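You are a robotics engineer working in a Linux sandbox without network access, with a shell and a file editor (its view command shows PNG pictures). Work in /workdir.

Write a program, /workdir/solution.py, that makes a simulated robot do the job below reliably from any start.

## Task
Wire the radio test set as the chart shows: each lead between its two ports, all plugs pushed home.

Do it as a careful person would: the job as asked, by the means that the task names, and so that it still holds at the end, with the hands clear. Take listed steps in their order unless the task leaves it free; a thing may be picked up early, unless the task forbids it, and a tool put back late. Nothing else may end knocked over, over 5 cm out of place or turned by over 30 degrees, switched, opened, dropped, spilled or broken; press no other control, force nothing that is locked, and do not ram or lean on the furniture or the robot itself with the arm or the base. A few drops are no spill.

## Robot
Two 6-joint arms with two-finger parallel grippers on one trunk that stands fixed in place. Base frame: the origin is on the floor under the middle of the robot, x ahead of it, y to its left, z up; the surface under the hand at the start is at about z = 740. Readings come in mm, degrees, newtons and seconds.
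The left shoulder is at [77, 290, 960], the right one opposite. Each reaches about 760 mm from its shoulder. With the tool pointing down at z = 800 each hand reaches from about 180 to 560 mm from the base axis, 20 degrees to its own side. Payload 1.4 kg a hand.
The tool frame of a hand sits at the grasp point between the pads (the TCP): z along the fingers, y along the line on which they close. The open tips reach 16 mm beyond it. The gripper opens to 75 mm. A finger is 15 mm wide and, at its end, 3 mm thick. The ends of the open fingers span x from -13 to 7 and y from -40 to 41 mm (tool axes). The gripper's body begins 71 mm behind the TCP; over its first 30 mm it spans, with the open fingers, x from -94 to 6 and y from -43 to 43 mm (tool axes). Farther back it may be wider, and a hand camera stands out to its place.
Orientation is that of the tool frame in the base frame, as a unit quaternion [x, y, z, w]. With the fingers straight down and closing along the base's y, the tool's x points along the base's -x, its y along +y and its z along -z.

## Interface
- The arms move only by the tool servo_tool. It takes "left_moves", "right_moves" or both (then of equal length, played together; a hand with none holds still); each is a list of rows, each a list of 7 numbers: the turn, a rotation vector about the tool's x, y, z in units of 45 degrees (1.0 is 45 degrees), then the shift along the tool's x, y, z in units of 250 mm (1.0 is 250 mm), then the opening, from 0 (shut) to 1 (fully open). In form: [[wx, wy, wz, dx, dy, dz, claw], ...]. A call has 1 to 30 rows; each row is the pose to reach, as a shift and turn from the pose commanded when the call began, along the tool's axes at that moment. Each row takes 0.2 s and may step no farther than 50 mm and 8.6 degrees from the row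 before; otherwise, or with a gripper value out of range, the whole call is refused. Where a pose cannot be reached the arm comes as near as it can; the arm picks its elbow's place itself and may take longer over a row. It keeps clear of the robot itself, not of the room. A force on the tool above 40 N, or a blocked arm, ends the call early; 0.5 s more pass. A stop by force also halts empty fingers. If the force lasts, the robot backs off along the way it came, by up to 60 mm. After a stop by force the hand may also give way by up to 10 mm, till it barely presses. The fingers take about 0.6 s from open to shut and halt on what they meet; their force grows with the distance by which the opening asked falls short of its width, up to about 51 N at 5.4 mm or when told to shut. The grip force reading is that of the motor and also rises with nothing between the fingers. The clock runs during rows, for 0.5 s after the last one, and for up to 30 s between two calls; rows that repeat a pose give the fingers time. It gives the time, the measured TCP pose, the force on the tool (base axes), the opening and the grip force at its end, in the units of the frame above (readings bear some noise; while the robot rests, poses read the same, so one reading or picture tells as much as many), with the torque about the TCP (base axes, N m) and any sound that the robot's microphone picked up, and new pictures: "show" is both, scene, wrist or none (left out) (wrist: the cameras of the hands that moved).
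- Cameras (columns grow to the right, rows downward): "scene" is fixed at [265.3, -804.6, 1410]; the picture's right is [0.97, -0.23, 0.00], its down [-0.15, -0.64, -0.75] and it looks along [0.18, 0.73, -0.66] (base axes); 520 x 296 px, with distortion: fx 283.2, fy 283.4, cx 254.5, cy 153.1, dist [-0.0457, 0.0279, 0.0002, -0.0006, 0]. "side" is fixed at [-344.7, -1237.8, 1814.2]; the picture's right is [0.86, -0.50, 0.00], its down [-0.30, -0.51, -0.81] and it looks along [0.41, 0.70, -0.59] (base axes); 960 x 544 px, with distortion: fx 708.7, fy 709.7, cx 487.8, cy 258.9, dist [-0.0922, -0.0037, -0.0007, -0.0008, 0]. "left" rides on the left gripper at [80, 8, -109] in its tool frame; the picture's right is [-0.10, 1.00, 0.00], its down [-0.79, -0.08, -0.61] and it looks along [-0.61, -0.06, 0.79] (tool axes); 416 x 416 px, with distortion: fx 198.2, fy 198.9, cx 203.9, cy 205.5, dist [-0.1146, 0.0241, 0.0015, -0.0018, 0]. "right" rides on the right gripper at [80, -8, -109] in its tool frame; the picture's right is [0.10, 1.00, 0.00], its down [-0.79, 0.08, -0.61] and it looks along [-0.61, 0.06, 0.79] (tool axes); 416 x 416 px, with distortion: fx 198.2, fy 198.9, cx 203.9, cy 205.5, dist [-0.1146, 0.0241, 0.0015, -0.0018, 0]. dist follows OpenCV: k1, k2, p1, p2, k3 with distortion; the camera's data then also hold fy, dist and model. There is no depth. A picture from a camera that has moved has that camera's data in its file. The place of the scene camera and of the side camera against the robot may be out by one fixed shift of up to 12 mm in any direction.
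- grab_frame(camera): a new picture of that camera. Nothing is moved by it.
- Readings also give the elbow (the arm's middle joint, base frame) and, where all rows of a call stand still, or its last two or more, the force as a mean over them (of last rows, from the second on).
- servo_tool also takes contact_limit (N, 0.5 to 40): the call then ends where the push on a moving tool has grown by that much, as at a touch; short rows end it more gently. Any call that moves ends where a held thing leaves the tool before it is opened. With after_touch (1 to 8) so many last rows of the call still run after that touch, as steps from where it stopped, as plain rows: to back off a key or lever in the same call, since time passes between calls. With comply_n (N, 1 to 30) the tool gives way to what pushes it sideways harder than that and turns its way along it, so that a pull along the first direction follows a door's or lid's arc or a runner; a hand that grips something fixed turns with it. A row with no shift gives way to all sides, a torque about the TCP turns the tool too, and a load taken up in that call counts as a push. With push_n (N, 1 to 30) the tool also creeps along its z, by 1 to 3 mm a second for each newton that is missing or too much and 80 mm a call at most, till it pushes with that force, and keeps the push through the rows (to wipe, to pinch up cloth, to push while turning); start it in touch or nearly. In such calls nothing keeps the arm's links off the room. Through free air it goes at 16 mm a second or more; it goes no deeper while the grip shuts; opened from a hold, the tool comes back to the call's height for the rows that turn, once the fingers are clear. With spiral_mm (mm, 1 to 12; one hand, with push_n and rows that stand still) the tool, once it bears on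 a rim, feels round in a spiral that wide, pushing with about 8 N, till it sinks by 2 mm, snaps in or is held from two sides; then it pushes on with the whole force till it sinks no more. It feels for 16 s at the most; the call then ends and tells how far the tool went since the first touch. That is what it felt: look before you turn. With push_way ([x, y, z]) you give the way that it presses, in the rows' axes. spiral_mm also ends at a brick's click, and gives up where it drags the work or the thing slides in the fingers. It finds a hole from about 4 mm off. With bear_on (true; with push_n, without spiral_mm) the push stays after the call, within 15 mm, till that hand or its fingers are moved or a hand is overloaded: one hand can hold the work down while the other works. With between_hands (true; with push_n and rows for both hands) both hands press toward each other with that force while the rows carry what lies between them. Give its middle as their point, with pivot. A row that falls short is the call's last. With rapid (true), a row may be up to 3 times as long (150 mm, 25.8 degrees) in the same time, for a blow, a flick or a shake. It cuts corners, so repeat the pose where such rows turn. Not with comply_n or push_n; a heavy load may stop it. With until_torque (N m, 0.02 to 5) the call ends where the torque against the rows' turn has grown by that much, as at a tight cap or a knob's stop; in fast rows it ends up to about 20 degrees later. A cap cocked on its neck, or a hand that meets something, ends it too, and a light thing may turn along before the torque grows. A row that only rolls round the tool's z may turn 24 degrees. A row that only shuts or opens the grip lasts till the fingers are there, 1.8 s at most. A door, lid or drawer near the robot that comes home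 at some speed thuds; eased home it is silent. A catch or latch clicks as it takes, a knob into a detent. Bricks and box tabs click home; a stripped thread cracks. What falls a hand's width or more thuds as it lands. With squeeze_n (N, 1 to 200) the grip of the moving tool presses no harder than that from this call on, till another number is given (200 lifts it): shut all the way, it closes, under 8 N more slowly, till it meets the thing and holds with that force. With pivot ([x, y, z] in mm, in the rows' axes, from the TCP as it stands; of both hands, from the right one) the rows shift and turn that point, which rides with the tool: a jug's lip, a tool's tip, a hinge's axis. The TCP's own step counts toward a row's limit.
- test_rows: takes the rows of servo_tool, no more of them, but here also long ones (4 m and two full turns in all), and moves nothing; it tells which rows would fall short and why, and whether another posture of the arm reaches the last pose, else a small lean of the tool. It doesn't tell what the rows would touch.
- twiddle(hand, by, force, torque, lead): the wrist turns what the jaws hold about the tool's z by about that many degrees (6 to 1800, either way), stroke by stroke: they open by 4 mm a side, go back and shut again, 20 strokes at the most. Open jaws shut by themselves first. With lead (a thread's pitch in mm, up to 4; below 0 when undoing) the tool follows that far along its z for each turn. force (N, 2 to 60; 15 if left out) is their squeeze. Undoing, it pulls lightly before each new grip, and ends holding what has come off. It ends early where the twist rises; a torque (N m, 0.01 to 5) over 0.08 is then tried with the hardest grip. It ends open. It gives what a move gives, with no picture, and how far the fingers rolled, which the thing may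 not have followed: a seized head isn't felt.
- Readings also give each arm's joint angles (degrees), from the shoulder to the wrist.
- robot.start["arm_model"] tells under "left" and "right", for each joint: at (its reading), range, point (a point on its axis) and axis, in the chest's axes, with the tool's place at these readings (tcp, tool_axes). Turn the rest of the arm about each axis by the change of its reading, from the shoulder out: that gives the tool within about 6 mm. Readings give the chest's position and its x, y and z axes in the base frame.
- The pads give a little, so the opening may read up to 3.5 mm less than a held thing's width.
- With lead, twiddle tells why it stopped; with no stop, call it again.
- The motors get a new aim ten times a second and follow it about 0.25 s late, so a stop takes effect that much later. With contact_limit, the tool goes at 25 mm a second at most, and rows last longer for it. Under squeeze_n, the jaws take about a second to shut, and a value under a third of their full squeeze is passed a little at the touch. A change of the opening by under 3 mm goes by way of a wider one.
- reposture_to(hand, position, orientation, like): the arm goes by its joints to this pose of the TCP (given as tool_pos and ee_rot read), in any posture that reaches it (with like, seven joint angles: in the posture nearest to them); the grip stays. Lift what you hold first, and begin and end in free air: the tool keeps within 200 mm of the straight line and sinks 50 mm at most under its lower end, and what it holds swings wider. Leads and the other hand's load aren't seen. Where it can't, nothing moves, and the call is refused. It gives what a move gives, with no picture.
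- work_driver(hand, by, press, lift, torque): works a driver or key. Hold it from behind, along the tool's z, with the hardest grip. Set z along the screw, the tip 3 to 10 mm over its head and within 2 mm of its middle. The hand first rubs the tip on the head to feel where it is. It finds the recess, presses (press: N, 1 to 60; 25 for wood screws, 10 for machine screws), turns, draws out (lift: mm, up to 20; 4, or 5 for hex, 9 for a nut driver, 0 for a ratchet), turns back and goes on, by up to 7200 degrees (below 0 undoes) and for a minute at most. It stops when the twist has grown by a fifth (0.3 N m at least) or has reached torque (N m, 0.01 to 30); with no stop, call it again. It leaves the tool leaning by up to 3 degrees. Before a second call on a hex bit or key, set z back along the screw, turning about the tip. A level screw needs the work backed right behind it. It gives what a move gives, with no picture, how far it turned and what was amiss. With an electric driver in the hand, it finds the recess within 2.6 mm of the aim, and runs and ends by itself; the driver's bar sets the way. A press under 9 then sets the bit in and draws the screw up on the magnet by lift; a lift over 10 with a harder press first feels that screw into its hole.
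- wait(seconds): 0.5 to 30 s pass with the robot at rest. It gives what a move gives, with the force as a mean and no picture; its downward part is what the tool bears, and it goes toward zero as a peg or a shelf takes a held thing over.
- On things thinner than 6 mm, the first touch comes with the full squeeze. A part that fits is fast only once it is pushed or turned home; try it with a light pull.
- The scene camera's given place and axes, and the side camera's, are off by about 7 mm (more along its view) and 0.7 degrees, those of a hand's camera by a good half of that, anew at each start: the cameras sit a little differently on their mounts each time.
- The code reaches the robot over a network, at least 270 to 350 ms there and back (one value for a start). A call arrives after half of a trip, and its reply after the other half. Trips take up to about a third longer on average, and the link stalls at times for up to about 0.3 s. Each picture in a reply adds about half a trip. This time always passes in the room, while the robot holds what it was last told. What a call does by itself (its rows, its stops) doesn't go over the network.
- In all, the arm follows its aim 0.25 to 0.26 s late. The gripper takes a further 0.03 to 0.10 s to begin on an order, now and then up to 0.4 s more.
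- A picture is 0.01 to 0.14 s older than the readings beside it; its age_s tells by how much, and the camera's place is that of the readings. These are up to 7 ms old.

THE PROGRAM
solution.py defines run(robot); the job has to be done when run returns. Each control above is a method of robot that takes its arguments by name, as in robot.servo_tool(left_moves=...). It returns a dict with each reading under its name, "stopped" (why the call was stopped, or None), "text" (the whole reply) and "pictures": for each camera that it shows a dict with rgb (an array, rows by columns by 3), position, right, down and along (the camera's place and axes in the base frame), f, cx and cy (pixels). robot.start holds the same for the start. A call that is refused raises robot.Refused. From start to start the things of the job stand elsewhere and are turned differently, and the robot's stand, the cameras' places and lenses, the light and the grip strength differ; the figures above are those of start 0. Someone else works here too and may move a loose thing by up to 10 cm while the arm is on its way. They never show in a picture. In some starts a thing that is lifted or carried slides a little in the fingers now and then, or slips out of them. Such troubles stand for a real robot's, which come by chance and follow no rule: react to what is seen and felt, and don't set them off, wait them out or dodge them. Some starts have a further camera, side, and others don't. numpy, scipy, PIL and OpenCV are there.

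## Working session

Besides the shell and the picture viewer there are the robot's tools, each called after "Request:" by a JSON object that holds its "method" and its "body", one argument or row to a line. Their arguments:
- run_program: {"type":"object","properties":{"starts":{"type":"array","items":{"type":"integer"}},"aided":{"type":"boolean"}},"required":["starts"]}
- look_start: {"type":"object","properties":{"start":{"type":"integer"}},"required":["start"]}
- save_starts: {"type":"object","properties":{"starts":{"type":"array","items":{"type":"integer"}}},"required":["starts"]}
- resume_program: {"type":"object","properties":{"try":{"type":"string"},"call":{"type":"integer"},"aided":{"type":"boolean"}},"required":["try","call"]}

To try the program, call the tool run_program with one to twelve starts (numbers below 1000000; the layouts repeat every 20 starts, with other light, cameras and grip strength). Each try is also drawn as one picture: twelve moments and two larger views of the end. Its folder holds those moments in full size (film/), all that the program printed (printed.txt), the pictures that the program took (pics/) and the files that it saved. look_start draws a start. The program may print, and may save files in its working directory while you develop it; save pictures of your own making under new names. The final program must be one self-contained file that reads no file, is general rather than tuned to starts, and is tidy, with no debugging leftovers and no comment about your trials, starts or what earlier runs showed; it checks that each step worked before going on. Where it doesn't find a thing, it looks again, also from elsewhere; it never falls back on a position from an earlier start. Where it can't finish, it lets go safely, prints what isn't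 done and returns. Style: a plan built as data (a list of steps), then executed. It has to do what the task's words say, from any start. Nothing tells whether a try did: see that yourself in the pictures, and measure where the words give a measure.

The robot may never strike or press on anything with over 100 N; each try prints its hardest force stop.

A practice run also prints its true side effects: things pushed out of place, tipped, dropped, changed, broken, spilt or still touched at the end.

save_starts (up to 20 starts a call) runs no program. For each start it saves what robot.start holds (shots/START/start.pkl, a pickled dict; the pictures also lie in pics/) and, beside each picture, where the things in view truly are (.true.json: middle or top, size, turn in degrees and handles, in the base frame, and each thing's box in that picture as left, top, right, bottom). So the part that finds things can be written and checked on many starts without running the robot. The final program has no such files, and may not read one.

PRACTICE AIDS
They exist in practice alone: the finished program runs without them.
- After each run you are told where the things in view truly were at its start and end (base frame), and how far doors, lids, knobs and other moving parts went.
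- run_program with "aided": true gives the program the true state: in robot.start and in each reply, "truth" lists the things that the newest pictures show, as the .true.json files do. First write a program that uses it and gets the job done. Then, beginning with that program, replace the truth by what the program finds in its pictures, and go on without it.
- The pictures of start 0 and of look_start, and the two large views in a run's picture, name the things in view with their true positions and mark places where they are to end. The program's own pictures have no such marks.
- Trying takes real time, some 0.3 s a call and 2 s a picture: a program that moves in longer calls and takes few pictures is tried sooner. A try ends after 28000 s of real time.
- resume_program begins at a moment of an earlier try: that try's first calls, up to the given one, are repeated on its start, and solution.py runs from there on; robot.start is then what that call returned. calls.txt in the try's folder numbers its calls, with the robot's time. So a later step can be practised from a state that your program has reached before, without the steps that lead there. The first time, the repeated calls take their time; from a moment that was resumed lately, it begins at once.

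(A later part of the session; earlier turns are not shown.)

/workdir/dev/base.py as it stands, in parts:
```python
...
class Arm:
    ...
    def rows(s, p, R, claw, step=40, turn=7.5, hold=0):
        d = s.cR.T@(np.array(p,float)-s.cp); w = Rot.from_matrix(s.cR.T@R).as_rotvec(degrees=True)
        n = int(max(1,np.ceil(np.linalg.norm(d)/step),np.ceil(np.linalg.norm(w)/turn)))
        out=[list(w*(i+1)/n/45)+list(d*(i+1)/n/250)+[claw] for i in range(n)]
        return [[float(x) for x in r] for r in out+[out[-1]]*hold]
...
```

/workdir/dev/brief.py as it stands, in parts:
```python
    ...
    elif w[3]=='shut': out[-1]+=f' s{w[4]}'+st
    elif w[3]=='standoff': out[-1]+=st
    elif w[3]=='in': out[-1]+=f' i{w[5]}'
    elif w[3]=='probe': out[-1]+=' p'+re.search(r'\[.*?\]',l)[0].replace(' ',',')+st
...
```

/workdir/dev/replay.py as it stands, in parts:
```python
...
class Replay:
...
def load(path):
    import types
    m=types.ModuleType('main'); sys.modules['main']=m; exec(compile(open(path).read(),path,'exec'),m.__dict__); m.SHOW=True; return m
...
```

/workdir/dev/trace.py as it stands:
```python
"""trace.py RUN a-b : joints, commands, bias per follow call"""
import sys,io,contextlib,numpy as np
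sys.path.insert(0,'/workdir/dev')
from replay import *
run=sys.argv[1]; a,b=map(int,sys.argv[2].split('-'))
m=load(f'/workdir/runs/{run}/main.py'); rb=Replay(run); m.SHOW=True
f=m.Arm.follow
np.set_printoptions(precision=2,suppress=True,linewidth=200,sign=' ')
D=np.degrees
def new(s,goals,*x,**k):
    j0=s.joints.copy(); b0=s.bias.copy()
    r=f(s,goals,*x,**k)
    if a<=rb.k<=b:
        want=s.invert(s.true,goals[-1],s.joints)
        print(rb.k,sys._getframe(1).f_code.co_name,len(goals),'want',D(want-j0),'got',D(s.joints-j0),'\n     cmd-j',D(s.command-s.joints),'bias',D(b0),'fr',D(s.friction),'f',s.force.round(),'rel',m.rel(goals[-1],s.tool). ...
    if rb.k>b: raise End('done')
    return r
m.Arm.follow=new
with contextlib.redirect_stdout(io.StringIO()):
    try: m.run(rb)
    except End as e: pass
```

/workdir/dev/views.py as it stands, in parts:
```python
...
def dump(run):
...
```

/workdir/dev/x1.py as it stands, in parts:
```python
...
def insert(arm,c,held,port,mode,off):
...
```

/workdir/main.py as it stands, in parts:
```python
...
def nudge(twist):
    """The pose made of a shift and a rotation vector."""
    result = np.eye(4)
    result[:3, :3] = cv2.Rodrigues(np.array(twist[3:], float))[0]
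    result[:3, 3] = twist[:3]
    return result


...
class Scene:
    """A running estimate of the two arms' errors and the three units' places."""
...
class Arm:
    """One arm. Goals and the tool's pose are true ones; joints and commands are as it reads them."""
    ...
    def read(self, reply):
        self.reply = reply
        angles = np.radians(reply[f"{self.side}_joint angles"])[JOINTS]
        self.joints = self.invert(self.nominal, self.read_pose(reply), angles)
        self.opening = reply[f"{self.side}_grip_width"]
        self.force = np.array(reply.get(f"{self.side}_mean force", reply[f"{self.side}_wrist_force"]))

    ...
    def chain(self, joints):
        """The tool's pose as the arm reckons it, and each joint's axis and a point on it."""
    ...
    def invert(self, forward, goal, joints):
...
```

```bash
cd /workdir && sed -i "s/    elif w\[3\]=='standoff'/    elif w[3]=='ready': pass\n    elif w[3]=='standoff'/" dev/brief.py && sed -i "s/elif w\[3\]=='in': out\[-1\]+=f' i{w\[5\]}'/elif w[3]=='in':\n        m=re.search(r'in hand (\\\\S+) \\\\[(.*?)\\\\] (\\\\S+) \\\\[(.*?)\\\\]',l); out[-1]+=f' i{w[5]}'+('SW' if float(m[3])>=max(float(m[1])+.03,.45)-1e-6 and abs(float(m[4].split()[1]))>8 else '')/" dev/brief.py && for s in 0 1 2 3 4 5 6 7; do grep ^stock runs/015_start$s/notes.txt | tr -d "' " | cut -c1-420; done; python dev/brief.py 015_start4 | sed 's/SW.*/SW../' | cut -c1-150 | head -100
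```

```text
stock{yellow:[(435,179,2),(432,92,0)],red:[(398,55,-4),(387,-31,-6)],blue:[(360,192,-14),(379,278,-12)],orange:[(358,-385,31),(403,-459,32)],white:[(415,-257,4),(408,-171,5)],black:[(489,-230,-26),(448,-307,-27)]}{(white,black):1.0,(blue,yellow):1.0}
stock{yellow:[(411,224,15),(431,140,15)],red:[(358,25,13),(385,-56,20)],blue:[(409,420,-33),(456,492,-32)],orange:[(390,-343,30),(434,-418,30)],white:[(360,-11,13),(364,-97,4)],black:[(367,-247,17),(343,-165,17)]}{(red,white):0.2}
stock{yellow:[(380,-30,-8),(386,57,-5)],red:[(413,-258,-5),(416,-161,0)],blue:[(496,202,6),(487,287,7)],orange:[(335,-490,-17),(360,-410,-18)],white:[(456,-303,4),(455,-218,5)],black:[(425,-423,28),(387,-349,28)]}{(orange,black):0.5}
stock{yellow:[(422,33,-16),(442,117,-12)],red:[(384,-100,-4),(423,-4,2)],blue:[(386,241,-15),(363,159,-16)],orange:[(332,-462,28),(372,-538,28)],white:[(352,-232,-28),(392,-155,-25)],black:[(430,-453,-9),(442,-368,-9)]}{(orange,black):1.0,(blue,yellow):1.0,(blue,black):0.3}
stock{yellow:[(398,51,24),(367,132,22)],red:[(409,-35,1),(405,-122,-2)],blue:[(382,198,6),(378,284,3)],orange:[(355,-466,-9),(342,-551,-9)],white:[(378,-187,25),(413,-266,23)],black:[(333,-318,37),(384,-387,36)]}{(black,white):0.9}
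stock{yellow:[(417,144,-5),(428,230,-6)],red:[(404,-42,9),(391,44,13)],blue:[(345,146,31),(299,218,33)],orange:[(438,-409,15),(461,-492,15)],white:[(374,-187,-8),(387,-100,-4)],black:[(455,-187,10),(471,-272,10)]}{(white,black):1.0,(blue,yellow):2,(blue,black):0.6}
stock{yellow:[(352,87,37),(304,159,34)],red:[(414,64,-17),(440,146,-17)],blue:[(343,305,-1),(344,219,2)],orange:[(384,-411,-22),(356,-491,-19)],white:[(369,-215,12),(353,-130,15)],black:[(448,-265,-7),(438,-350,-5)]}{(orange,black):2.0,(yellow,red):2,(yellow,orange):1.0}
stock{yellow:[(495,340,-26),(455,263,-29)],red:[(482,157,3),(479,70,-1)],blue:[(460,385,-18),(490,471,-11)],orange:[(402,-385,33),(355,-313,33)],white:[(500,-57,34),(449,14,34)],black:[(445,-200,-32),(495,-129,-31)]}{(red,black):0.4}
== survey left left [5, 5, 15] ['analyser',
== survey right right [9, 15, 13] ['analyser',
== take_stock
== yellow switch LAN
  14 63s L[.68,.65] [(397,52,20),(366,133,21)] l work c0 h0.66 d[-1.3,0.9,-0.5] s14.6 i0.28 p[3.8,0.1,0.8] SNAP
== yellow analyser LAN
  28 99s L[.68] [(367,131,24)] l work c0 h0.66 d[0.1,0.1,-0.9] s14.6 i0.41 p[4.3,-0.,-0.8] SNAP
== red analyser TX
  40 131s L[.77,.72] [(409,-36,-3),(404,-121,-4)] l work c0 h0.54 d[-1.,0.9,-0.,] s14.6 i0.35 p[2.6,0.4,-0.6] SNAP
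== red switch A
  54 166s L[.71] [(394,-80,-65)] l work c0 h0.39 d[2.1,0.3,0.4] s14.6 i0.34 p[0.6,-3.7,0.1] x x i0.35 p[0.9,-6.,2.1] x x i0.33 p[0.7,-3.2,1.7] x x i0.
  93 286s L[.72] [(408,-63,-49)] r work c0 h0.46 d[-0.1,4.,0.5] s14.6 i0.41SW..
== white switch D
  125 373s L[.72,.71] [(377,-186,24),(412,-265,24)] r work c0 h0.74 d[-2.1,0.4,-1.,] s14.6 i0.27 p[1.9,-0.,1.1] SNAP
== white chamber AUX
  139 408s L[.72] [(412,-265,24)] r work c0 h0.73 d[-2.,2.7,0.2] s14.6 i0.19 p[0.5,1.5,-0.3] SNAP
== blue switch B
  153 445s L[.83,.49] [(380,283,3),(384,197,15)] l cable 4 4 0 0 c166 w985->(366,251,15) h0.0
  155 452s L[.83,.58] [(379,283,3),(383,198,3)] l cable 3 18 0 0 c181 w1553->(383,252,3) h0.0
  157 460s L[.83,.51] [(379,283,3),(383,197,13)] l cable 4 18 0 0 c175 w1292->(383,251,13) h0.0
  159 467s L[.83,.52] [(379,283,3),(383,196,13)] l cable 4 4 0 0 c205 w936->(365,250,13) h0.0
  161 474s L[.82,.5] [(379,283,3),(383,197,14)] l cable 4 18 0 0 c210 w963->(383,251,14) h0.0
  163 481s L[.81,.51] [(379,283,4),(383,197,13)] l cable 3 18 0 0 c221 w1314->(383,251,13) h0.0
  165 489s L[.82,.5] [(379,283,3),(383,196,13)] l cable 4 4 0 0 c257 w1333->(365,250,13) h0.0
FAILED
== blue analyser RX
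  167 497s L[.87] [(379,284,2)] l work c0 h0.74 d[-1.2,0.8,-0.4] s14.6 i0.36 p[2.5,0.5,0.2] SNAP
== black switch DC
  182 539s.71,.43] L[.58,.51] L[.71,.46] [(383,-386,35),(341,-322,35)] r body 7 4 0 3.5 c124 w414->(377,-322,35) h0.52 d[-0.1,0.8,0.3] s14.6
  190 558s L[.68,.56] [(383,-385,34),(375,-322,33)] r work c0 h0.7 d[-1.8,2.4,-0.4] s14.6 i0.23SW..
  225 645s L[.71,.56] [(387,-386,44),(406,-270,25)] r work c0 h0.72 d[-2.8,0.3,-0.1] s14.6 i0.28SW..
  257 721s L[.7,.61] [(404,-396,19),(410,-268,15)] r work c0 h0.73 d[-3.7,0.3,-0.1] s14.8 i0.37SW..
  290 792s L[.69,.55] [(406,-398,16),(431,-272,17)] r work c0 h0.7 d[20.,-5.5,19.6]
  299 814s L[.67,.59] [(406,-397,15),(431,-272,18)] r work c40 h0.66 d[20.6,-3.9,18.3]
  308 836s L[.65,.58] [(407,-397,16),(431,-272,18)] r work c80 h0.64 d[19.5,-3.8,17.3]
FAILED
== black chamber DC
  317 859s L[.58,.56] [(407,-398,17),(431,-271,18)] r work c0 h0.79 d[18.,-8.1,13.2]
  326 882s L[.58,.57] [(407,-398,18),(431,-271,18)] r work c40 h0.81 d[20.1,-5.,13.2]
  335 904s L[.59,.56] [(431,-271,18),(407,-398,18)] r body 0 33 0 0 c65 w0->(407,-398,18) h0.78 d[23.6,-7.3,14.6]
  344 926s L[.59,.56] [(407,-398,18),(431,-271,18)] r body 7 33 0 0 c72 w0->(407,-398,18) h0.74 d[31.1,-13.6,29.3]
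  353 949s L[.57,.57] [(431,-271,17),(407,-398,18)] r body -7 33 0 0 c72 w0->(407,-398,18) h0.8 d[24.2,-7.7,14.9]
  362 971s L[.63,.61] [(431,-271,18),(407,-398,18)] r body 7 48 0 0 c77 w0->(407,-398,18) h0.81 d[18.7,-7.2,14.5]
  371 994s L[.59,.58] [(407,-398,18),(431,-271,18)] r work c80 h0.8 d[20.7,-6.6,13.9]
FAILED
== orange switch C
  380 1017s L[.63,.56] [(358,-439,-22),(340,-550,-11)] r cable 1 18 0 0 c158 w561->(376,-475,-22) h0.66 d[24.2,10.8,4.1]
  391 1042s L[.66,.55] [(366,-439,-18),(341,-549,-12)] r cable 2 18 0 0 c179 w810->(384,-475,-18) h0.71 d[26.2,5.,6.7]
  400 1063s L[.65,.53] [(366,-438,-17),(340,-549,-13)] r cable 2 4 0 0 c188 w849->(348,-456,-17) h0.0
  402 1069s L[.68,.54] [(366,-438,-16),(340,-549,-12)] r cable 1 18 0 0 c213 w842->(384,-474,-16) h0.63 d[21.4,11.4,6.1]
  411 1090s L[.68,.54] [(366,-437,-16),(340,-549,-13)] r cable 2 4 0 0 c227 w844->(384,-473,-16) h0.0
  413 1098s L[.68,.55] [(366,-437,-16),(341,-549,-12)] r cable 2 18 0 0 c216 w841->(384,-473,-16) h0.7 d[26.3,6.9,3.5]
  424 1124s L[.67,.54] [(366,-437,-14),(340,-549,-13)] r cable 1 4 0 0 c231 w864->(384,-473,-14) h0.67 d[22.5,12.1,6.2]
FAILED
== orange chamber MAIN
  433 1145s L[.66,.6] [(367,-440,-17),(340,-550,-12)] r body 0 18 0 0 c62 w0->(358,-532,-12) h0.65 d[24.7,9.5,7.9]
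  442 1166s L[.67,.61] [(367,-440,-17),(341,-548,-17)] r body 0 4 0 0 c64 w0->(359,-530,-17) h0.63 d[26.1,12.4,9.2]
  451 1187s L[.69,.64] [(367,-440,-17),(342,-548,-17)] r body 0 33 0 0 c66 w0->(360,-530,-17) h0.58 d[14.7,5.9,1.2] s14.6
  464 1217s L[.64,.63] [(360,-515,-8),(367,-440,-17)] r work c0 h0.59 d[18.,3.8,1.9] s14.6 i0.39
  478 1253s L[.54,.43] [(366,-437,-23)] r cable 2 18 0 0 c279 w1511->(366,-473,-23) h0.57 d[27.9,9.9,4.7]
  489 1279s L[.53,.48] [(371,-438,-23),(418,-392,30)] r cable 1 33 0 0 c286 w962->(371,-474,-23) h0.56 d[18.,11.1,6.2]
  498 1301s L[.53,.43] [(371,-438,-24)] r cable 1 33 0 0 c313 w969->(371,-474,-24) h0.49 d[19.6,10.2,6.8]
FAILED
== inspect whi0.63/0.3 whi0.52/0.4 yel0.63/0.6 red0.75/0.3 yel0.64/-0.4 red0.8/-0.4 blu0.77/-0.4
== black switch DC
  513 1346s L[.6,.57] [(419,-406,5),(431,-272,18)] r work c0 h0.66 d[20.1,-3.7,19.1]
  522 1368s L[.6,.58] [(419,-406,5),(431,-272,18)] r work c40 h0.67 d[20.,-4.2,18.3]
  531 1390s L[.59,.57] [(419,-406,6),(431,-272,18)] r body 0 33 0 0 c61 w0->(413,-290,18) h0.71 d[22.1,-2.6,19.2]
  540 1413s L[.6,.57] [(419,-406,6),(431,-272,18)] r body 0 48 0 0 c66 w0->(413,-290,18) h0.69 d[18.3,-3.1,16.2]
  549 1436s L[.59,.55] [(419,-406,6),(431,-272,19)] r body 7 33 0 0 c68 w0->(413,-290,19) h0.71 d[5.,-2.5,11.9]
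  555 1452s L[.57,.55] [(419,-406,6),(431,-272,17)] r body -7 33 0 0 c68 w0->(413,-290,17) h0.65 d[0.3,-0.3,0.2] s14.6
  564 1473s L[.64,.52] [(412,-291,14),(419,-406,6)] r body 0 18 0 0 c77 w0->(412,-291,14) h0.64 d[-3.1,0.7,-0.6] s14.6
FAILED
== black chamber DC
  573 1493s L[.64,.52] [(413,-290,15),(419,-406,6)] r body 7 33 0 0 c357 w1054->(401,-334,6) h0.68 d[0.7,1.3,12.8]
  580 1509s L[.63,.59] [(413,-290,15),(419,-406,6)] r body 7 33 0 0 c375 w1027->(401,-334,6) h0.68 d[1.,1.7,13.,]
  586 1524s L[.63,.54] [(413,-290,15),(419,-406,7)] r body 7 33 0 0 c413 w1011->(401,-334,7) h0.68 d[-3.,-0.6,11.7]
  592 1540s L[.63,.59] [(413,-290,15),(419,-406,6)] r body 7 33 0 0 c483 w1070->(401,-334,6) h0.68 d[1.2,1.5,13.8]
  599 1556s L[.65,.55] [(413,-290,14),(419,-406,6)] r body 7 33 0 0 c490 w1016->(401,-334,6) h0.66 d[-1.3,-0.4,13.4]
  606 1573s L[.63,.58] [(413,-290,15),(418,-406,5)] r body 7 33 0 0 c538 w1045->(400,-334,5) h0.69 d[4.6,-0.7,15.4]
  615 1592s L[.63,.58] [(413,-290,15),(419,-406,5)] r body 7 48 0 0 c542 w1015->(401,-334,5) h0.46 d[0.6,-0.8,1.1] s14.6
FAILED
== blue switch B
  626 1625s L[.78] L[.71] [(387,197,44)] l boot 33 0 0 c956 w1128->(351,233,-23) h0.74 d[1.2,-0.6,0.,] s14.3
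  633 1644s L[.77] [(387,198,52)] l boot 18 0 0 c585 w973->(369,252,-27) h0.83 d[0.4,-0.9,1.,] s14.3
  641 1664s L[.74,.33] [(387,198,53)] l boot 4 0 0 c578 w921->(369,252,-28) h0.82 d[-0.3,-1.3,0.9] s14.6
  652 1688s L[.75,.34] [(387,199,54)] l boot 18 0 0 c544 w838->(369,253,-29) h0.8 d[-0.7,2.4,0.3] s14.3
  659 1707s L[.63] [(383,201,58)] l cable 0 4 0 0 c665 w1162->(383,255,-30) h0.0
  661 1717s L[.62] [(384,201,57)] l cable 0 18 0 0 c683 w1159->(348,237,-30) h0.81 d[0.2,1.2,0.1] s1.8
  669 1741s L[.81] [(382,251,25)] l body 7 18 0 0 c332 w355->(364,269,25) h0.82 d[1.1,1.,1.1] s14.6
FAILED
== orange switch C
  679 1767s L[.68,.45] L[.64,.41] [(364,-326,71)] r work c14 h0.62 d[0.,3.4,0.3] s14.6 i0.22 p[3.,-0.6,1.8] SNAP
== orange chamber MAIN
  694 1810s L[.74,.36] L[.58] L[.58] [(345,-413,-57)] r cable 3 33 0 0 c287 w847->(381,-377,27) h0.5 d[-0.5,-1.6,-0.7] s2.6
  703 1834s L[.71] [(378,-407,-18)] r body 7 18 0 3.5 c405 w595->(378,-353,-18) h0.72 d[1.6,-1.4,0.4] s14.3
  711 1854s L[.58] [(377,-351,-14)] r body 0 18 0 3.5 c173 w201->(377,-297,-14) h0.63 d[0.6,-1.7,0.9] s14.6
  719 1873s L[.59] [(377,-296,-5)] r work c47 h0.52 d[-1.4,-0.1,-0.5] s13.0 i0.33 p[2.,1.,-2.1] SNAP
== inspect ora0.57/0.7 whi0.62/0.1 ora0.76/-0.1 whi0.56/0.6 yel0.39/9.7 red0.72/0.2 yel0.24/8.7 yel0.68/9.7 yel0.65/-0.3 red0.8/-0.1 blu0.79/-0.1
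== black switch DC
```

```bash
cd /workdir && python dev/trace.py 015_start4 284-297 2>&1 | cut -c1-220; python dev/trace.py 015_start4 55-70 2>&1 | cut -c1-220
```

```text
284 plug_in 12 want [-1.74  3.6  -3.56 -2.42 -1.04 -0.51] got [ 0.01 -0.    0.    0.01  0.17  0.04] 
     cmd-j [ 0.  0.  0.  0.  0.  0.] bias [-0.   -0.6   0.25 -0.72  0.01  0.35] fr [ 0.3   0.47  0.38  0.88  0.33  0.47] f [-7. -1. 29.] rel [  5.9   4.3 -18.8  -0.2   2.2  -0.6]
285 push_home 15 want [-1.34 -9.69 -7.41 23.78 -1.53  1.02] got [-0.02 -0.76  0.02  0.64 -0.01 -0.02] 
     cmd-j [ 0.  0.  0.  0.  0.  0.] bias [-0.   -0.6   0.25 -0.72  0.01  0.35] fr [ 0.3   0.47  0.38  0.88  0.33  0.47] f [-8. -2. 18.] rel [ 12.7  -0.2 -13.1  -0.2  -6.8  -0.6]
286 move 5 want [  0.31   6.67   2.81 -11.59   0.66   0.36] got [ 0.09 -0.08 -0.1   0.29  0.24  0.08] 
     cmd-j [ 0.  0.  0.  0.  0.  0.] bias [-0.   -0.6   0.25 -0.72  0.01  0.35] fr [ 0.3   0.47  0.38  0.88  0.33  0.47] f [-8. -2. 14.] rel [-9.3  2.1  8.7 -0.1  2.2 -0.6]
287 move 8 want [ -1.36 -10.5   -4.05  31.63  -2.71   2.65] got [ -0.85 -10.9   -5.51  26.44  -1.3    5.73] 
     cmd-j [-0.49  0.27  1.38  3.59 -1.58 -2.25] bias [-0.   -0.6   0.25 -0.72  0.01  0.35] fr [ 0.3   0.47  0.38  0.88  0.33  0.47] f [-2.  0.  2.] rel [-35.    6.4   6.   -0.   -7.1   3.8]
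289 move 6 want [  1.2  -16.99   2.79  14.25   0.85   0.54] got [  0.69 -15.74   2.12   7.75   0.96   3.06] 
     cmd-j [ 0.49 -2.33  1.3   6.65  0.08 -1.7 ] bias [-0.   -0.6   0.25 -0.72  0.01  0.35] fr [ 0.3   0.47  0.38  0.88  0.33  0.47] f [ 3. -1. -2.] rel [-24.8   4.2   7.1  -0.7  -5.8   3.8]
290 move 10 want [ -4.83  17.64 -51.56  89.49  -9.4   -7.48] got [ -5.44  14.1  -51.15  86.46 -10.84  -5.49] 
     cmd-j [ 0.62  3.41 -0.53  3.19  1.27 -2.01] bias [-0.   -0.6   0.25 -0.72  0.01  0.35] fr [ 0.3   0.47  0.38  0.88  0.33  0.47] f [-3.  0. -0.] rel [-18.2   3.6 -16.2  -2.1  -5.9   2.6]
291 move 9 want [ -5.6   -6.97  43.78 -72.66 -12.39 -20.  ] got [ -5.41  -7.46  43.17 -78.53 -11.59 -16.11] 
     cmd-j [-0.5   0.37  1.24  4.27 -1.11 -4.02] bias [-0.   -0.6   0.25 -0.72  0.01  0.35] fr [ 0.3   0.47  0.38  0.88  0.33  0.47] f [ 0.  1.  2.] rel [-31.   -5.5   2.9   1.8  -6.5   2.3]
292 creep 5 want [ 0.    7.42 -0.36 -0.   -1.07 -3.72] got [-0.01  6.72 -0.64 -4.38 -0.36  0.31] 
     cmd-j [-0.27  0.57  0.16  4.53 -1.02 -4.27] bias [-0.   -0.6   0.25 -0.72  0.01  0.35] fr [ 0.3   0.47  0.38  0.88  0.33  0.47] f [-2.  0.  2.] rel [-23.6  -4.5   1.5   1.6  -5.    2.8]
293 creep 3 want [ 0.    0.51 -0.    5.18 -0.75 -4.19] got [-0.05 -0.13 -0.33 -0.32 -0.37 -0.18] 
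     cmd-j [-0.22  0.51  0.49  5.66 -0.69 -4.05] bias [-0.   -0.6   0.25 -0.72  0.01  0.35] fr [ 0.3   0.47  0.38  0.88  0.33  0.47] f [-2. -0.  1.] rel [-28.2  -5.    2.    1.5  -6.1   2.6]
294 creep 3 want [ 0.2   0.44  0.    6.42 -0.35 -4.06] got [ 0.15  0.1   0.03  0.61  0.24  0.09] 
     cmd-j [-0.37  0.2   0.46  5.96 -1.06 -4.31] bias [-0.   -0.6   0.25 -0.72  0.01  0.35] fr [ 0.3   0.47  0.38  0.88  0.33  0.47] f [-2.  0.  1.] rel [-24.6  -4.8   2.    1.6  -5.7   2.8]
295 creep 3 want [-0.01  0.38  0.    5.68 -0.84 -4.22] got [-0.01 -0.02 -0.08 -0.25 -0.25 -0.37] 
     cmd-j [-0.3   0.27  0.53  6.09 -0.75 -3.9 ] bias [-0.   -0.6   0.25 -0.72  0.01  0.35] fr [ 0.3   0.47  0.38  0.88  0.33  0.47] f [-1.  0.  1.] rel [-26.4  -5.1   2.1   1.7  -6.    2.4]
296 creep 9 want [ 0.1   4.97  0.    1.67 -0.58 -3.88] got [ 0.07  4.17 -0.13 -3.52  0.    0.03] 
     cmd-j [-0.35  0.67  0.65  5.35 -0.9  -4.05] bias [-0.   -0.6   0.25 -0.72  0.01  0.35] fr [ 0.3   0.47  0.38  0.88  0.33  0.47] f [-2. -0.  2.] rel [-26.4  -5.    1.3   1.6  -5.7   2.5]
55 move 14 want [-59.5  -29.25   8.39  16.87  -6.27 -59.14] got [-59.22 -28.96   8.44  16.86  -6.06 -58.97] 
     cmd-j [-0.26  0.77 -0.96  0.66 -0.6  -0.52] bias [ 0.06  0.15 -0.09  0.1   0.1   0.09] fr [ 0.27  0.96  0.8   0.7   0.61  0.48] f [-2.  2. -0.] rel [-0.2  0.9  1.6 -0.   0.4 -0.1]
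56 move 20 want [ 74.55  27.48  14.46 -80.95 -11.67  17.26] got [ 74.4   27.3   14.39 -80.82 -10.9   17.53] 
     cmd-j [ 0.08  1.27 -0.93 -0.89 -0.97 -0.84] bias [ 0.05  0.03 -0.24  0.03  0.22 -0.05] fr [ 0.19  1.08  0.75  0.81  0.68  0.54] f [-2.  2.  1.] rel [-0.8  3.3 -1.1 -0.9  0.1 -0.3]
57 creep 2 want [ 0.45  4.23 -1.1  -3.09 -0.73  0.  ] got [ 0.28  4.46 -1.28 -2.97 -0.89 -0.12] 
     cmd-j [ 0.26  1.04 -0.75 -1.02 -0.81 -0.72] bias [-0.11  0.19 -0.18 -0.08 -0.28 -0.3 ] fr [ 0.19  1.08  0.75  0.81  0.68  0.54] f [-1.  2.  1.] rel [ 1.1  1.2  0.6  0.1  0.1 -0.1]
58 creep 3 want [ 0.16  2.37  0.   -2.35  0.04  0.  ] got [ 0.11  2.06 -0.04 -2.49  0.05 -0.25] 
     cmd-j [ 0.31  1.35 -0.72 -0.88 -0.86 -0.47] bias [ 0.07 -0.04 -0.01 -0.21 -0.13 -0.18] fr [ 0.19  1.08  0.75  0.81  0.68  0.54] f [-1.  2.  1.] rel [-3.4  1.2 -1.  -0.2 -0.4  0.3]
59 creep 1 want [ 0.04  0.46  0.   -0.   -0.04  0.49] got [ 0.04  0.22  0.01 -0.44 -0.11  0.22] 
     cmd-j [ 0.25  1.28 -0.72 -0.45 -0.7   0.54] bias [ 0.07 -0.04 -0.01 -0.21 -0.13 -0.18] fr [ 0.19  1.08  0.75  0.81  0.68  0.54] f [-1.  2.  1.] rel [-3.7  0.7 -0.5 -0.1 -0.6  0.4]
60 creep 1 want [ 0.    0.49 -0.   -0.    0.    0.29] got [ 0.01  0.24 -0.05 -0.02 -0.03  0.34] 
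     cmd-j [ 0.25  1.28 -0.66 -0.43 -0.67  0.3 ] bias [ 0.07 -0.04 -0.01 -0.21 -0.13 -0.18] fr [ 0.19  1.08  0.75  0.81  0.68  0.54] f [-1.  2.  1.] rel [-2.6  0.2 -0.7 -0.  -0.3  0. ]
62 move 18 want [ 10.13   3.02 -10.86  12.47  58.31  50.29] got [ 10.64   2.92 -10.91  12.99  57.77  50.16] 
     cmd-j [-0.33  1.22 -0.9  -1.35 -0.04 -0.43] bias [ 0.07 -0.04 -0.01 -0.21 -0.13 -0.18] fr [ 0.2   1.09  0.74  0.86  0.59  0.5 ] f [-2.  3.  1.] rel [ 3.  -3.5 -3.4  0.7  0.6  0.7]
63 creep 4 want [-1.45  0.   -0.   -2.4  -0.14 -1.69] got [-1.59  0.14 -0.38 -3.18 -0.1  -1.67] 
     cmd-j [-0.19  1.08 -0.53 -0.57 -0.09 -0.44] bias [-0.12  0.13 -0.16 -0.49  0.55  0.07] fr [ 0.2   1.09  0.74  0.86  0.59  0.5 ] f [-1.  0.  1.] rel [-4.  -2.4  1.6  0.3 -0.7 -0.8]
64 creep 2 want [ 0.03 -0.   -0.72  2.79 -0.27  0.7 ] got [ 0.02  0.03 -0.09  3.23  0.09  0.64] 
     cmd-j [-0.2   1.05 -1.16  0.71 -0.51  0.53] bias [ 0.02 -0.01  0.21  0.3   0.5   0.06] fr [ 0.2   1.09  0.74  0.78  0.59  0.5 ] f [-1.  2.  1.] rel [ 4.9  5.3 -0.1 -0.8  0.5  0.8]
65 creep 2 want [-0.03 -0.   -0.89  0.   -0.44  0.19] got [-0.05  0.   -1.1   0.42 -0.51 -0.02] 
     cmd-j [-0.15  1.03 -0.95  0.29 -0.37  0.74] bias [-0.   -0.04 -0.42 -0.07  0.07  0.03] fr [ 0.2   1.09  0.74  0.78  0.59  0.5 ] f [-2.  2.  1.] rel [-0.1  0.2 -0.1 -0.1  0.2  0.3]
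66 plug_in 11 want [-1.26  1.86 -2.48 -1.   -0.1  -1.57] got [-0.17  1.61 -1.93  0.32 -0.39 -1.17] 
     cmd-j [-1.24  1.28 -1.5  -1.03 -0.08 -0.56] bias [ 0.05 -0.05 -0.21 -0.49  0.22  0.25] fr [ 0.2   1.09  0.74  0.78  0.59  0.5 ] f [-6.  3.  2.] rel [ 9.5 -3.1 -7.3  0.4  1.2  1.3]
67 push_home 15 want [-2.75  1.18 -9.31 14.66 -6.14  3.52] got [-2.06  1.05 -9.29 16.54 -6.61  3.19] 
     cmd-j [-0.88  1.24 -0.95 -1.21  0.09 -0.17] bias [ 0.05 -0.05 -0.21 -0.49  0.22  0.25] fr [ 0.2   1.09  0.74  0.78  0.59  0.5 ] f [-5.  3.  1.] rel [ 8.2 -0.6 -5.  -0.1  1.4  1.8]
68 push_home 11 want [-0.68  0.13 -0.03 -1.89  0.53  0.41] got [ 0.01  0.06  0.03 -0.16  0.07  0.58] 
     cmd-j [-0.89  1.18 -0.98 -2.61  1.19  0.24] bias [ 0.01  0.02 -0.18 -0.11  0.2   0.  ] fr [ 0.2   1.09  0.74  0.78  0.59  0.5 ] f [-5.  3.  1.] rel [ 8.4 -1.1 -4.6 -0.   1.4  1.2]
69 move 7 want [  3.95  -3.47  13.43 -18.08   8.83  -1.49] got [  3.46  -2.89  13.12 -16.85   8.54  -1.16] 
     cmd-j [ 0.39 -1.65  0.87 -0.56  0.94  0.17] bias [ 0.01  0.02 -0.18 -0.11  0.2   0.  ] fr [ 0.22  1.15  0.77  0.56  0.6   0.44] f [ 2. -2. -2.] rel [ 4.8  5.4  3.7 -0.9  1.1  0.4]
70 creep 4 want [-0.71 -0.   -0.   -3.61 -0.   -2.17] got [-0.25 -0.02  0.41 -3.77  0.06 -2.23] 
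     cmd-j [-0.18 -1.62  0.45 -1.51  0.86 -0.55] bias [ 0.17 -0.5   0.1  -1.12  0.34 -0.27] fr [ 0.23  1.15  0.77  0.53  0.6   0.41] f [ 1. -2. -2.] rel [ 3.5 -1.3 -2.5  0.2  0.1  0.5]
```

```bash
cd /workdir && cat > dev/wrench.py <<'E'
import sys,pickle,numpy as np
sys.path.insert(0,'/workdir/dev')
from replay import *
m=load('/workdir/main.py')
np.set_printoptions(precision=2,suppress=True,linewidth=200)
out={}
for run in sys.argv[1:]:
    rb=Replay(run); sc=m.Scene(); arms={s:m.Arm(rb,s,sc) for s in('left','right')}
    if not out: print([k for k in rb.log[20][2] if 'right' not in k]); print(rb.log[20][2]['text'])
    cmd={s:arms[s].home_tool.copy() for s in arms}; ok={s:True for s in arms}; rows={s:[] for s in arms}
    for k,(n,kw,r,_) in enumerate(rb.log):
        for s,a in arms.items():
            mv=kw.get(s+'_moves')
            if not mv: continue
            row=np.array(mv[-1]); cmd[s]=cmd[s]@m.nudge(np.r_[row[3:6]*250,row[:3]*np.radians(45)])
            if r['stopped'] or 'out of reach' in r['text']: ok[s]=False
            if not ok[s]: continue
            a.read(r); c=a.invert(a.nominal,cmd[s],a.joints)
            tool,axes,points=a.chain(a.joints)
            tau=np.cross(axes,tool[:3,3]-points)@a.force/1000+axes@np.array(r[s+'_ft_torque'])
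            still=len(mv)>2 and mv[-1]==mv[-2]==mv[-3]
            rows[s].append(np.r_[k,still,np.degrees(c-a.joints),tau,np.degrees(a.joints)])
    for s in arms:
        A=np.array(rows[s]); A=A[A[:,1]>0]; out[run,s]=A
        if len(A)<15: continue
        res=[]
        for j in range(6):
            p=np.polyfit(A[:,8+j],A[:,2+j],1); res.append((p[0],p[1],np.std(A[:,2+j]-np.polyval(p,A[:,8+j])),A[:,2+j].std()))
        res=np.array(res); print(run[-6:],s[0],len(A),'deg/Nm',res[:,0],'off',res[:,1],'res',res[:,2],'of',res[:,3])
pickle.dump(out,open('/tmp/wrench.pkl','wb'))
E
python dev/wrench.py 015_start{2,4,7,1,5} 013_start0 013_start2
```

```text
['stopped', 'text', 'clock', 'left_tool_pos', 'left_ee_rot', 'left_wrist_force', 'left_mean force', 'left_ft_torque', 'left_grip_width', 'left_grip_force', 'left_joint angles', 'left_elbow', "left joints allow a turn about the tool's z of", 'chest position', 'chest axes', 'truth', 'pictures']
clock: 80.5
left_tool_pos: [490.3, -52.6, 782.0]
left_ee_rot: [-0.021, 0.906, 0.002, 0.423]
left_wrist_force: [-5.6, 3.6, 3.0]
left_mean force: [-6.93, 4.07, 3.42]
left_ft_torque: [-0.05, -0.11, 0.03]
left_grip_width: 14.2
left_grip_force: 55.4
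left_joint angles: [47.0, 52.5, 0.0, 85.0, 4.1, 125.2, 37.1]
left_elbow: [217.0, 132.0, 1121.2]
right_tool_pos: [314.2, -477.6, 965.0]
right_ee_rot: [-0.008, 0.994, -0.018, 0.103]
right_wrist_force: [-1.2, 1.6, -0.4]
right_mean force: [-1.09, 1.29, -0.66]
right_ft_torque: [-0.05, -0.04, -0.03]
right_grip_width: 26.2
right_grip_force: 0.0
right_joint angles: [-33.0, 6.0, 0.0, 100.8, 62.2, 85.2, -33.6]
right_elbow: [100.0, -326.0, 1223.1]
left joints allow a turn about the tool's z of: [160.0, -80.0]
chest position: [-0.1, 0.0, 960.2]
chest axes: [[1.0, 0.0, 0.0001], [0.0, 1.0, 0.0], [-0.0001, 0.0, 1.0]]
start2 l 41 deg/Nm [-2.18  0.88 -0.64  0.46  1.06 -6.26] off [ 0.04  0.64  0.47 -0.19 -0.31 -0.09] res [0.39 0.92 0.82 0.71 0.71 0.68] of [0.5  0.99 0.97 0.77 0.72 0.83]
start4 l 40 deg/Nm [-1.39 -0.6  -1.16  0.77 -0.89 -8.62] off [ 0.21  0.8   0.33 -0.29  0.17 -0.1 ] res [0.36 0.69 0.49 0.7  0.57 0.53] of [0.52 0.72 0.9  0.75 0.58 0.72]
start4 r 21 deg/Nm [-0.83 -0.45 -1.09  0.59 -3.15 -4.58] off [ 0.03  0.83  0.16 -0.79  0.09  0.01] res [0.25 0.45 0.36 1.48 0.78 0.5 ] of [0.53 0.63 0.92 1.49 0.93 0.75]
start7 l 45 deg/Nm [-1.13 -0.41 -0.82  0.89  1.93 -4.25] off [ 0.16  0.42  0.33 -0.53 -0.27  0.13] res [0.31 0.73 0.53 0.94 0.53 0.41] of [0.42 0.8  0.77 1.03 0.57 0.53]
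start7 r 28 deg/Nm [-0.88 -0.78 -0.87 -1.02 -2.22 -7.14] off [ 0.02  0.41  0.01 -0.59  0.33 -0.01] res [0.27 0.72 0.31 1.55 0.8  0.35] of [0.55 1.18 0.99 1.65 0.85 0.71]
start1 r 28 deg/Nm [-0.8  -0.67 -0.98 -2.04 -5.71 -5.52] off [ 0.37  0.34 -0.03 -0.21  0.44  0.12] res [0.32 0.54 0.28 1.71 1.02 0.5 ] of [1.   1.46 0.86 1.9  1.94 1.72]
start5 l 22 deg/Nm [-1.2  -0.19 -1.01  0.62  0.82 -3.52] off [ 0.06  0.65  0.12 -0.8   0.55 -0.29] res [0.17 0.82 0.26 0.7  0.48 0.57] of [0.41 0.82 0.89 0.76 0.48 0.61]
start0 l 48 deg/Nm [-0.77 -0.83 -1.08  0.86 -1.47 -4.97] off [-0.02  0.47  0.34 -1.26 -0.03 -0.35] res [0.24 0.74 0.53 1.15 0.7  0.45] of [0.34 0.85 0.96 1.19 0.73 0.56]
start0 r 26 deg/Nm [-1.02 -0.67 -1.08  1.91  0.29 -7.29] off [-0.02  0.37  0.16 -0.95  0.12 -0.08] res [0.26 0.83 0.25 0.61 0.53 0.36] of [0.42 0.93 0.89 0.87 0.53 0.53]
start2 l 22 deg/Nm [-0.72 -0.24 -0.91  0.67 -2.47 -3.48] off [-0.07  1.08  0.05 -0.29  0.04 -0.2 ] res [0.27 0.78 0.35 0.95 0.83 0.46] of [0.34 0.8  0.86 1.02 0.93 0.56]
start2 r 82 deg/Nm [-1.04 -0.39 -1.04  0.6   0.54 -3.33] off [ 0.01  0.62 -0.09 -0.24 -0.11  0.  ] res [0.25 0.78 0.31 0.85 0.65 0.48] of [0.42 0.8  0.8  0.89 0.65 0.55]
```

```bash
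cd /workdir && python dev/pics.py 015_start4 a 153 154 626 627 633 634 659 661 662 669 670 679 crop=58,30,358,330 s=1.33 c=4; grep -E '^(62[6-9]|63[0-3]) ' runs/015_start4/notes.txt | cut -c1-260;  python dev/trace.py 015_start4 627-633 2>&1 | cut -c1-220
```

```text
626 1625s l locate 2 [0.71] [(387, 197, 44)] f[-3. 2. 1.]
626 1625s l grip left ('boot', 33, 0, 0) 716 956 work 1128 (351, 233, -23) f[-3. 2. 1.]
627 1631s l hover 0 0.74 [-0.6 -0.8 -1.4 0.7 0.7 -1. ] f[0. 0. 1.]
629 1636s l down [1.2 -0.6 0. ] f[0. 0. 1.] [('blu', 387, 208, 747, 45, 90)]
630 1637s l shut 14.3 f[-0. 0. 1.] [('blu', 388, 208, 747, 46, 90)]
633 1644s l locate 2 [0.77] [(387, 198, 52)] f[-2. 1. 0.]
633 1644s l grip left ('boot', 18, 0, 0) 298 585 work 973 (369, 252, -27) f[-2. 1. 0.]
627 move 11 want [ 14.75  -5.49  20.89 -19.06  30.12  55.38] got [ 14.38  -5.31  20.49 -19.48  30.52  55.09] 
     cmd-j [ 0.81  0.85  0.87  1.09  0.16  0.92] bias [ 0.47  0.39 -0.01  0.57 -0.17  0.39] fr [ 0.37  1.02  0.71  0.59  0.44  0.57] f [ 0.  0.  1.] rel [-4.1 -2.4  1.3  0.2 -0.6 -0.4]
628 creep 2 want [ 0.12  3.44  1.83 -5.31 -0.   -1.19] got [ 0.15  3.4   1.98 -5.41  0.34 -1.14] 
     cmd-j [ 0.78  0.89  0.72  0.01 -0.17 -0.18] bias [ 0.44 -0.17  0.16  0.5  -0.28  0.34] fr [ 0.37  1.02  0.71  0.57  0.44  0.57] f [ 0.  0.  1.] rel [-0.5  0.7  0.3 -0.1 -0.3 -0. ]
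629 creep 4 want [-0.03  2.96  0.   -2.53 -0.5   0.  ] got [-0.02  2.85  0.18 -3.05 -0.11 -0.29] 
     cmd-j [ 0.8   1.    0.54  0.52 -1.34  0.12] bias [ 0.41 -0.13  0.02  0.58 -0.61  0.39] fr [ 0.37  1.02  0.71  0.57  0.44  0.57] f [ 0.  0.  1.] rel [-1.4 -0.5  0.2  0.2 -0.5  0.1]
632 move 6 want [ 2.   -7.88 -2.22 11.33  0.41  2.41] got [ 1.75 -7.95 -2.49 10.84  0.62  2.14] 
     cmd-j [ 0.78 -1.01 -0.56  1.29  0.04  0.88] bias [ 0.41 -0.13  0.02  0.58 -0.61  0.39] fr [ 0.37  1.02  0.71  0.57  0.44  0.57] f [-0.  1. -2.] rel [-3.5 -2.8  0.1  0.5 -0.4 -0.4]
633 move 9 want [-15.98   7.41 -19.66  17.6  -31.86 -55.52] got [-15.87   7.23 -20.23  17.59 -30.81 -55.24] 
     cmd-j [ 0.05  1.14 -0.25  0.82 -1.37 -0.58] bias [ 0.19 -0.06 -0.12  0.24 -0.09  0.16] fr [ 0.33  1.04  0.6   0.57  0.52  0.58] f [-2.  1.  0.] rel [-4.7  0.9 -2.6 -0.8 -1.  -0.2]
```

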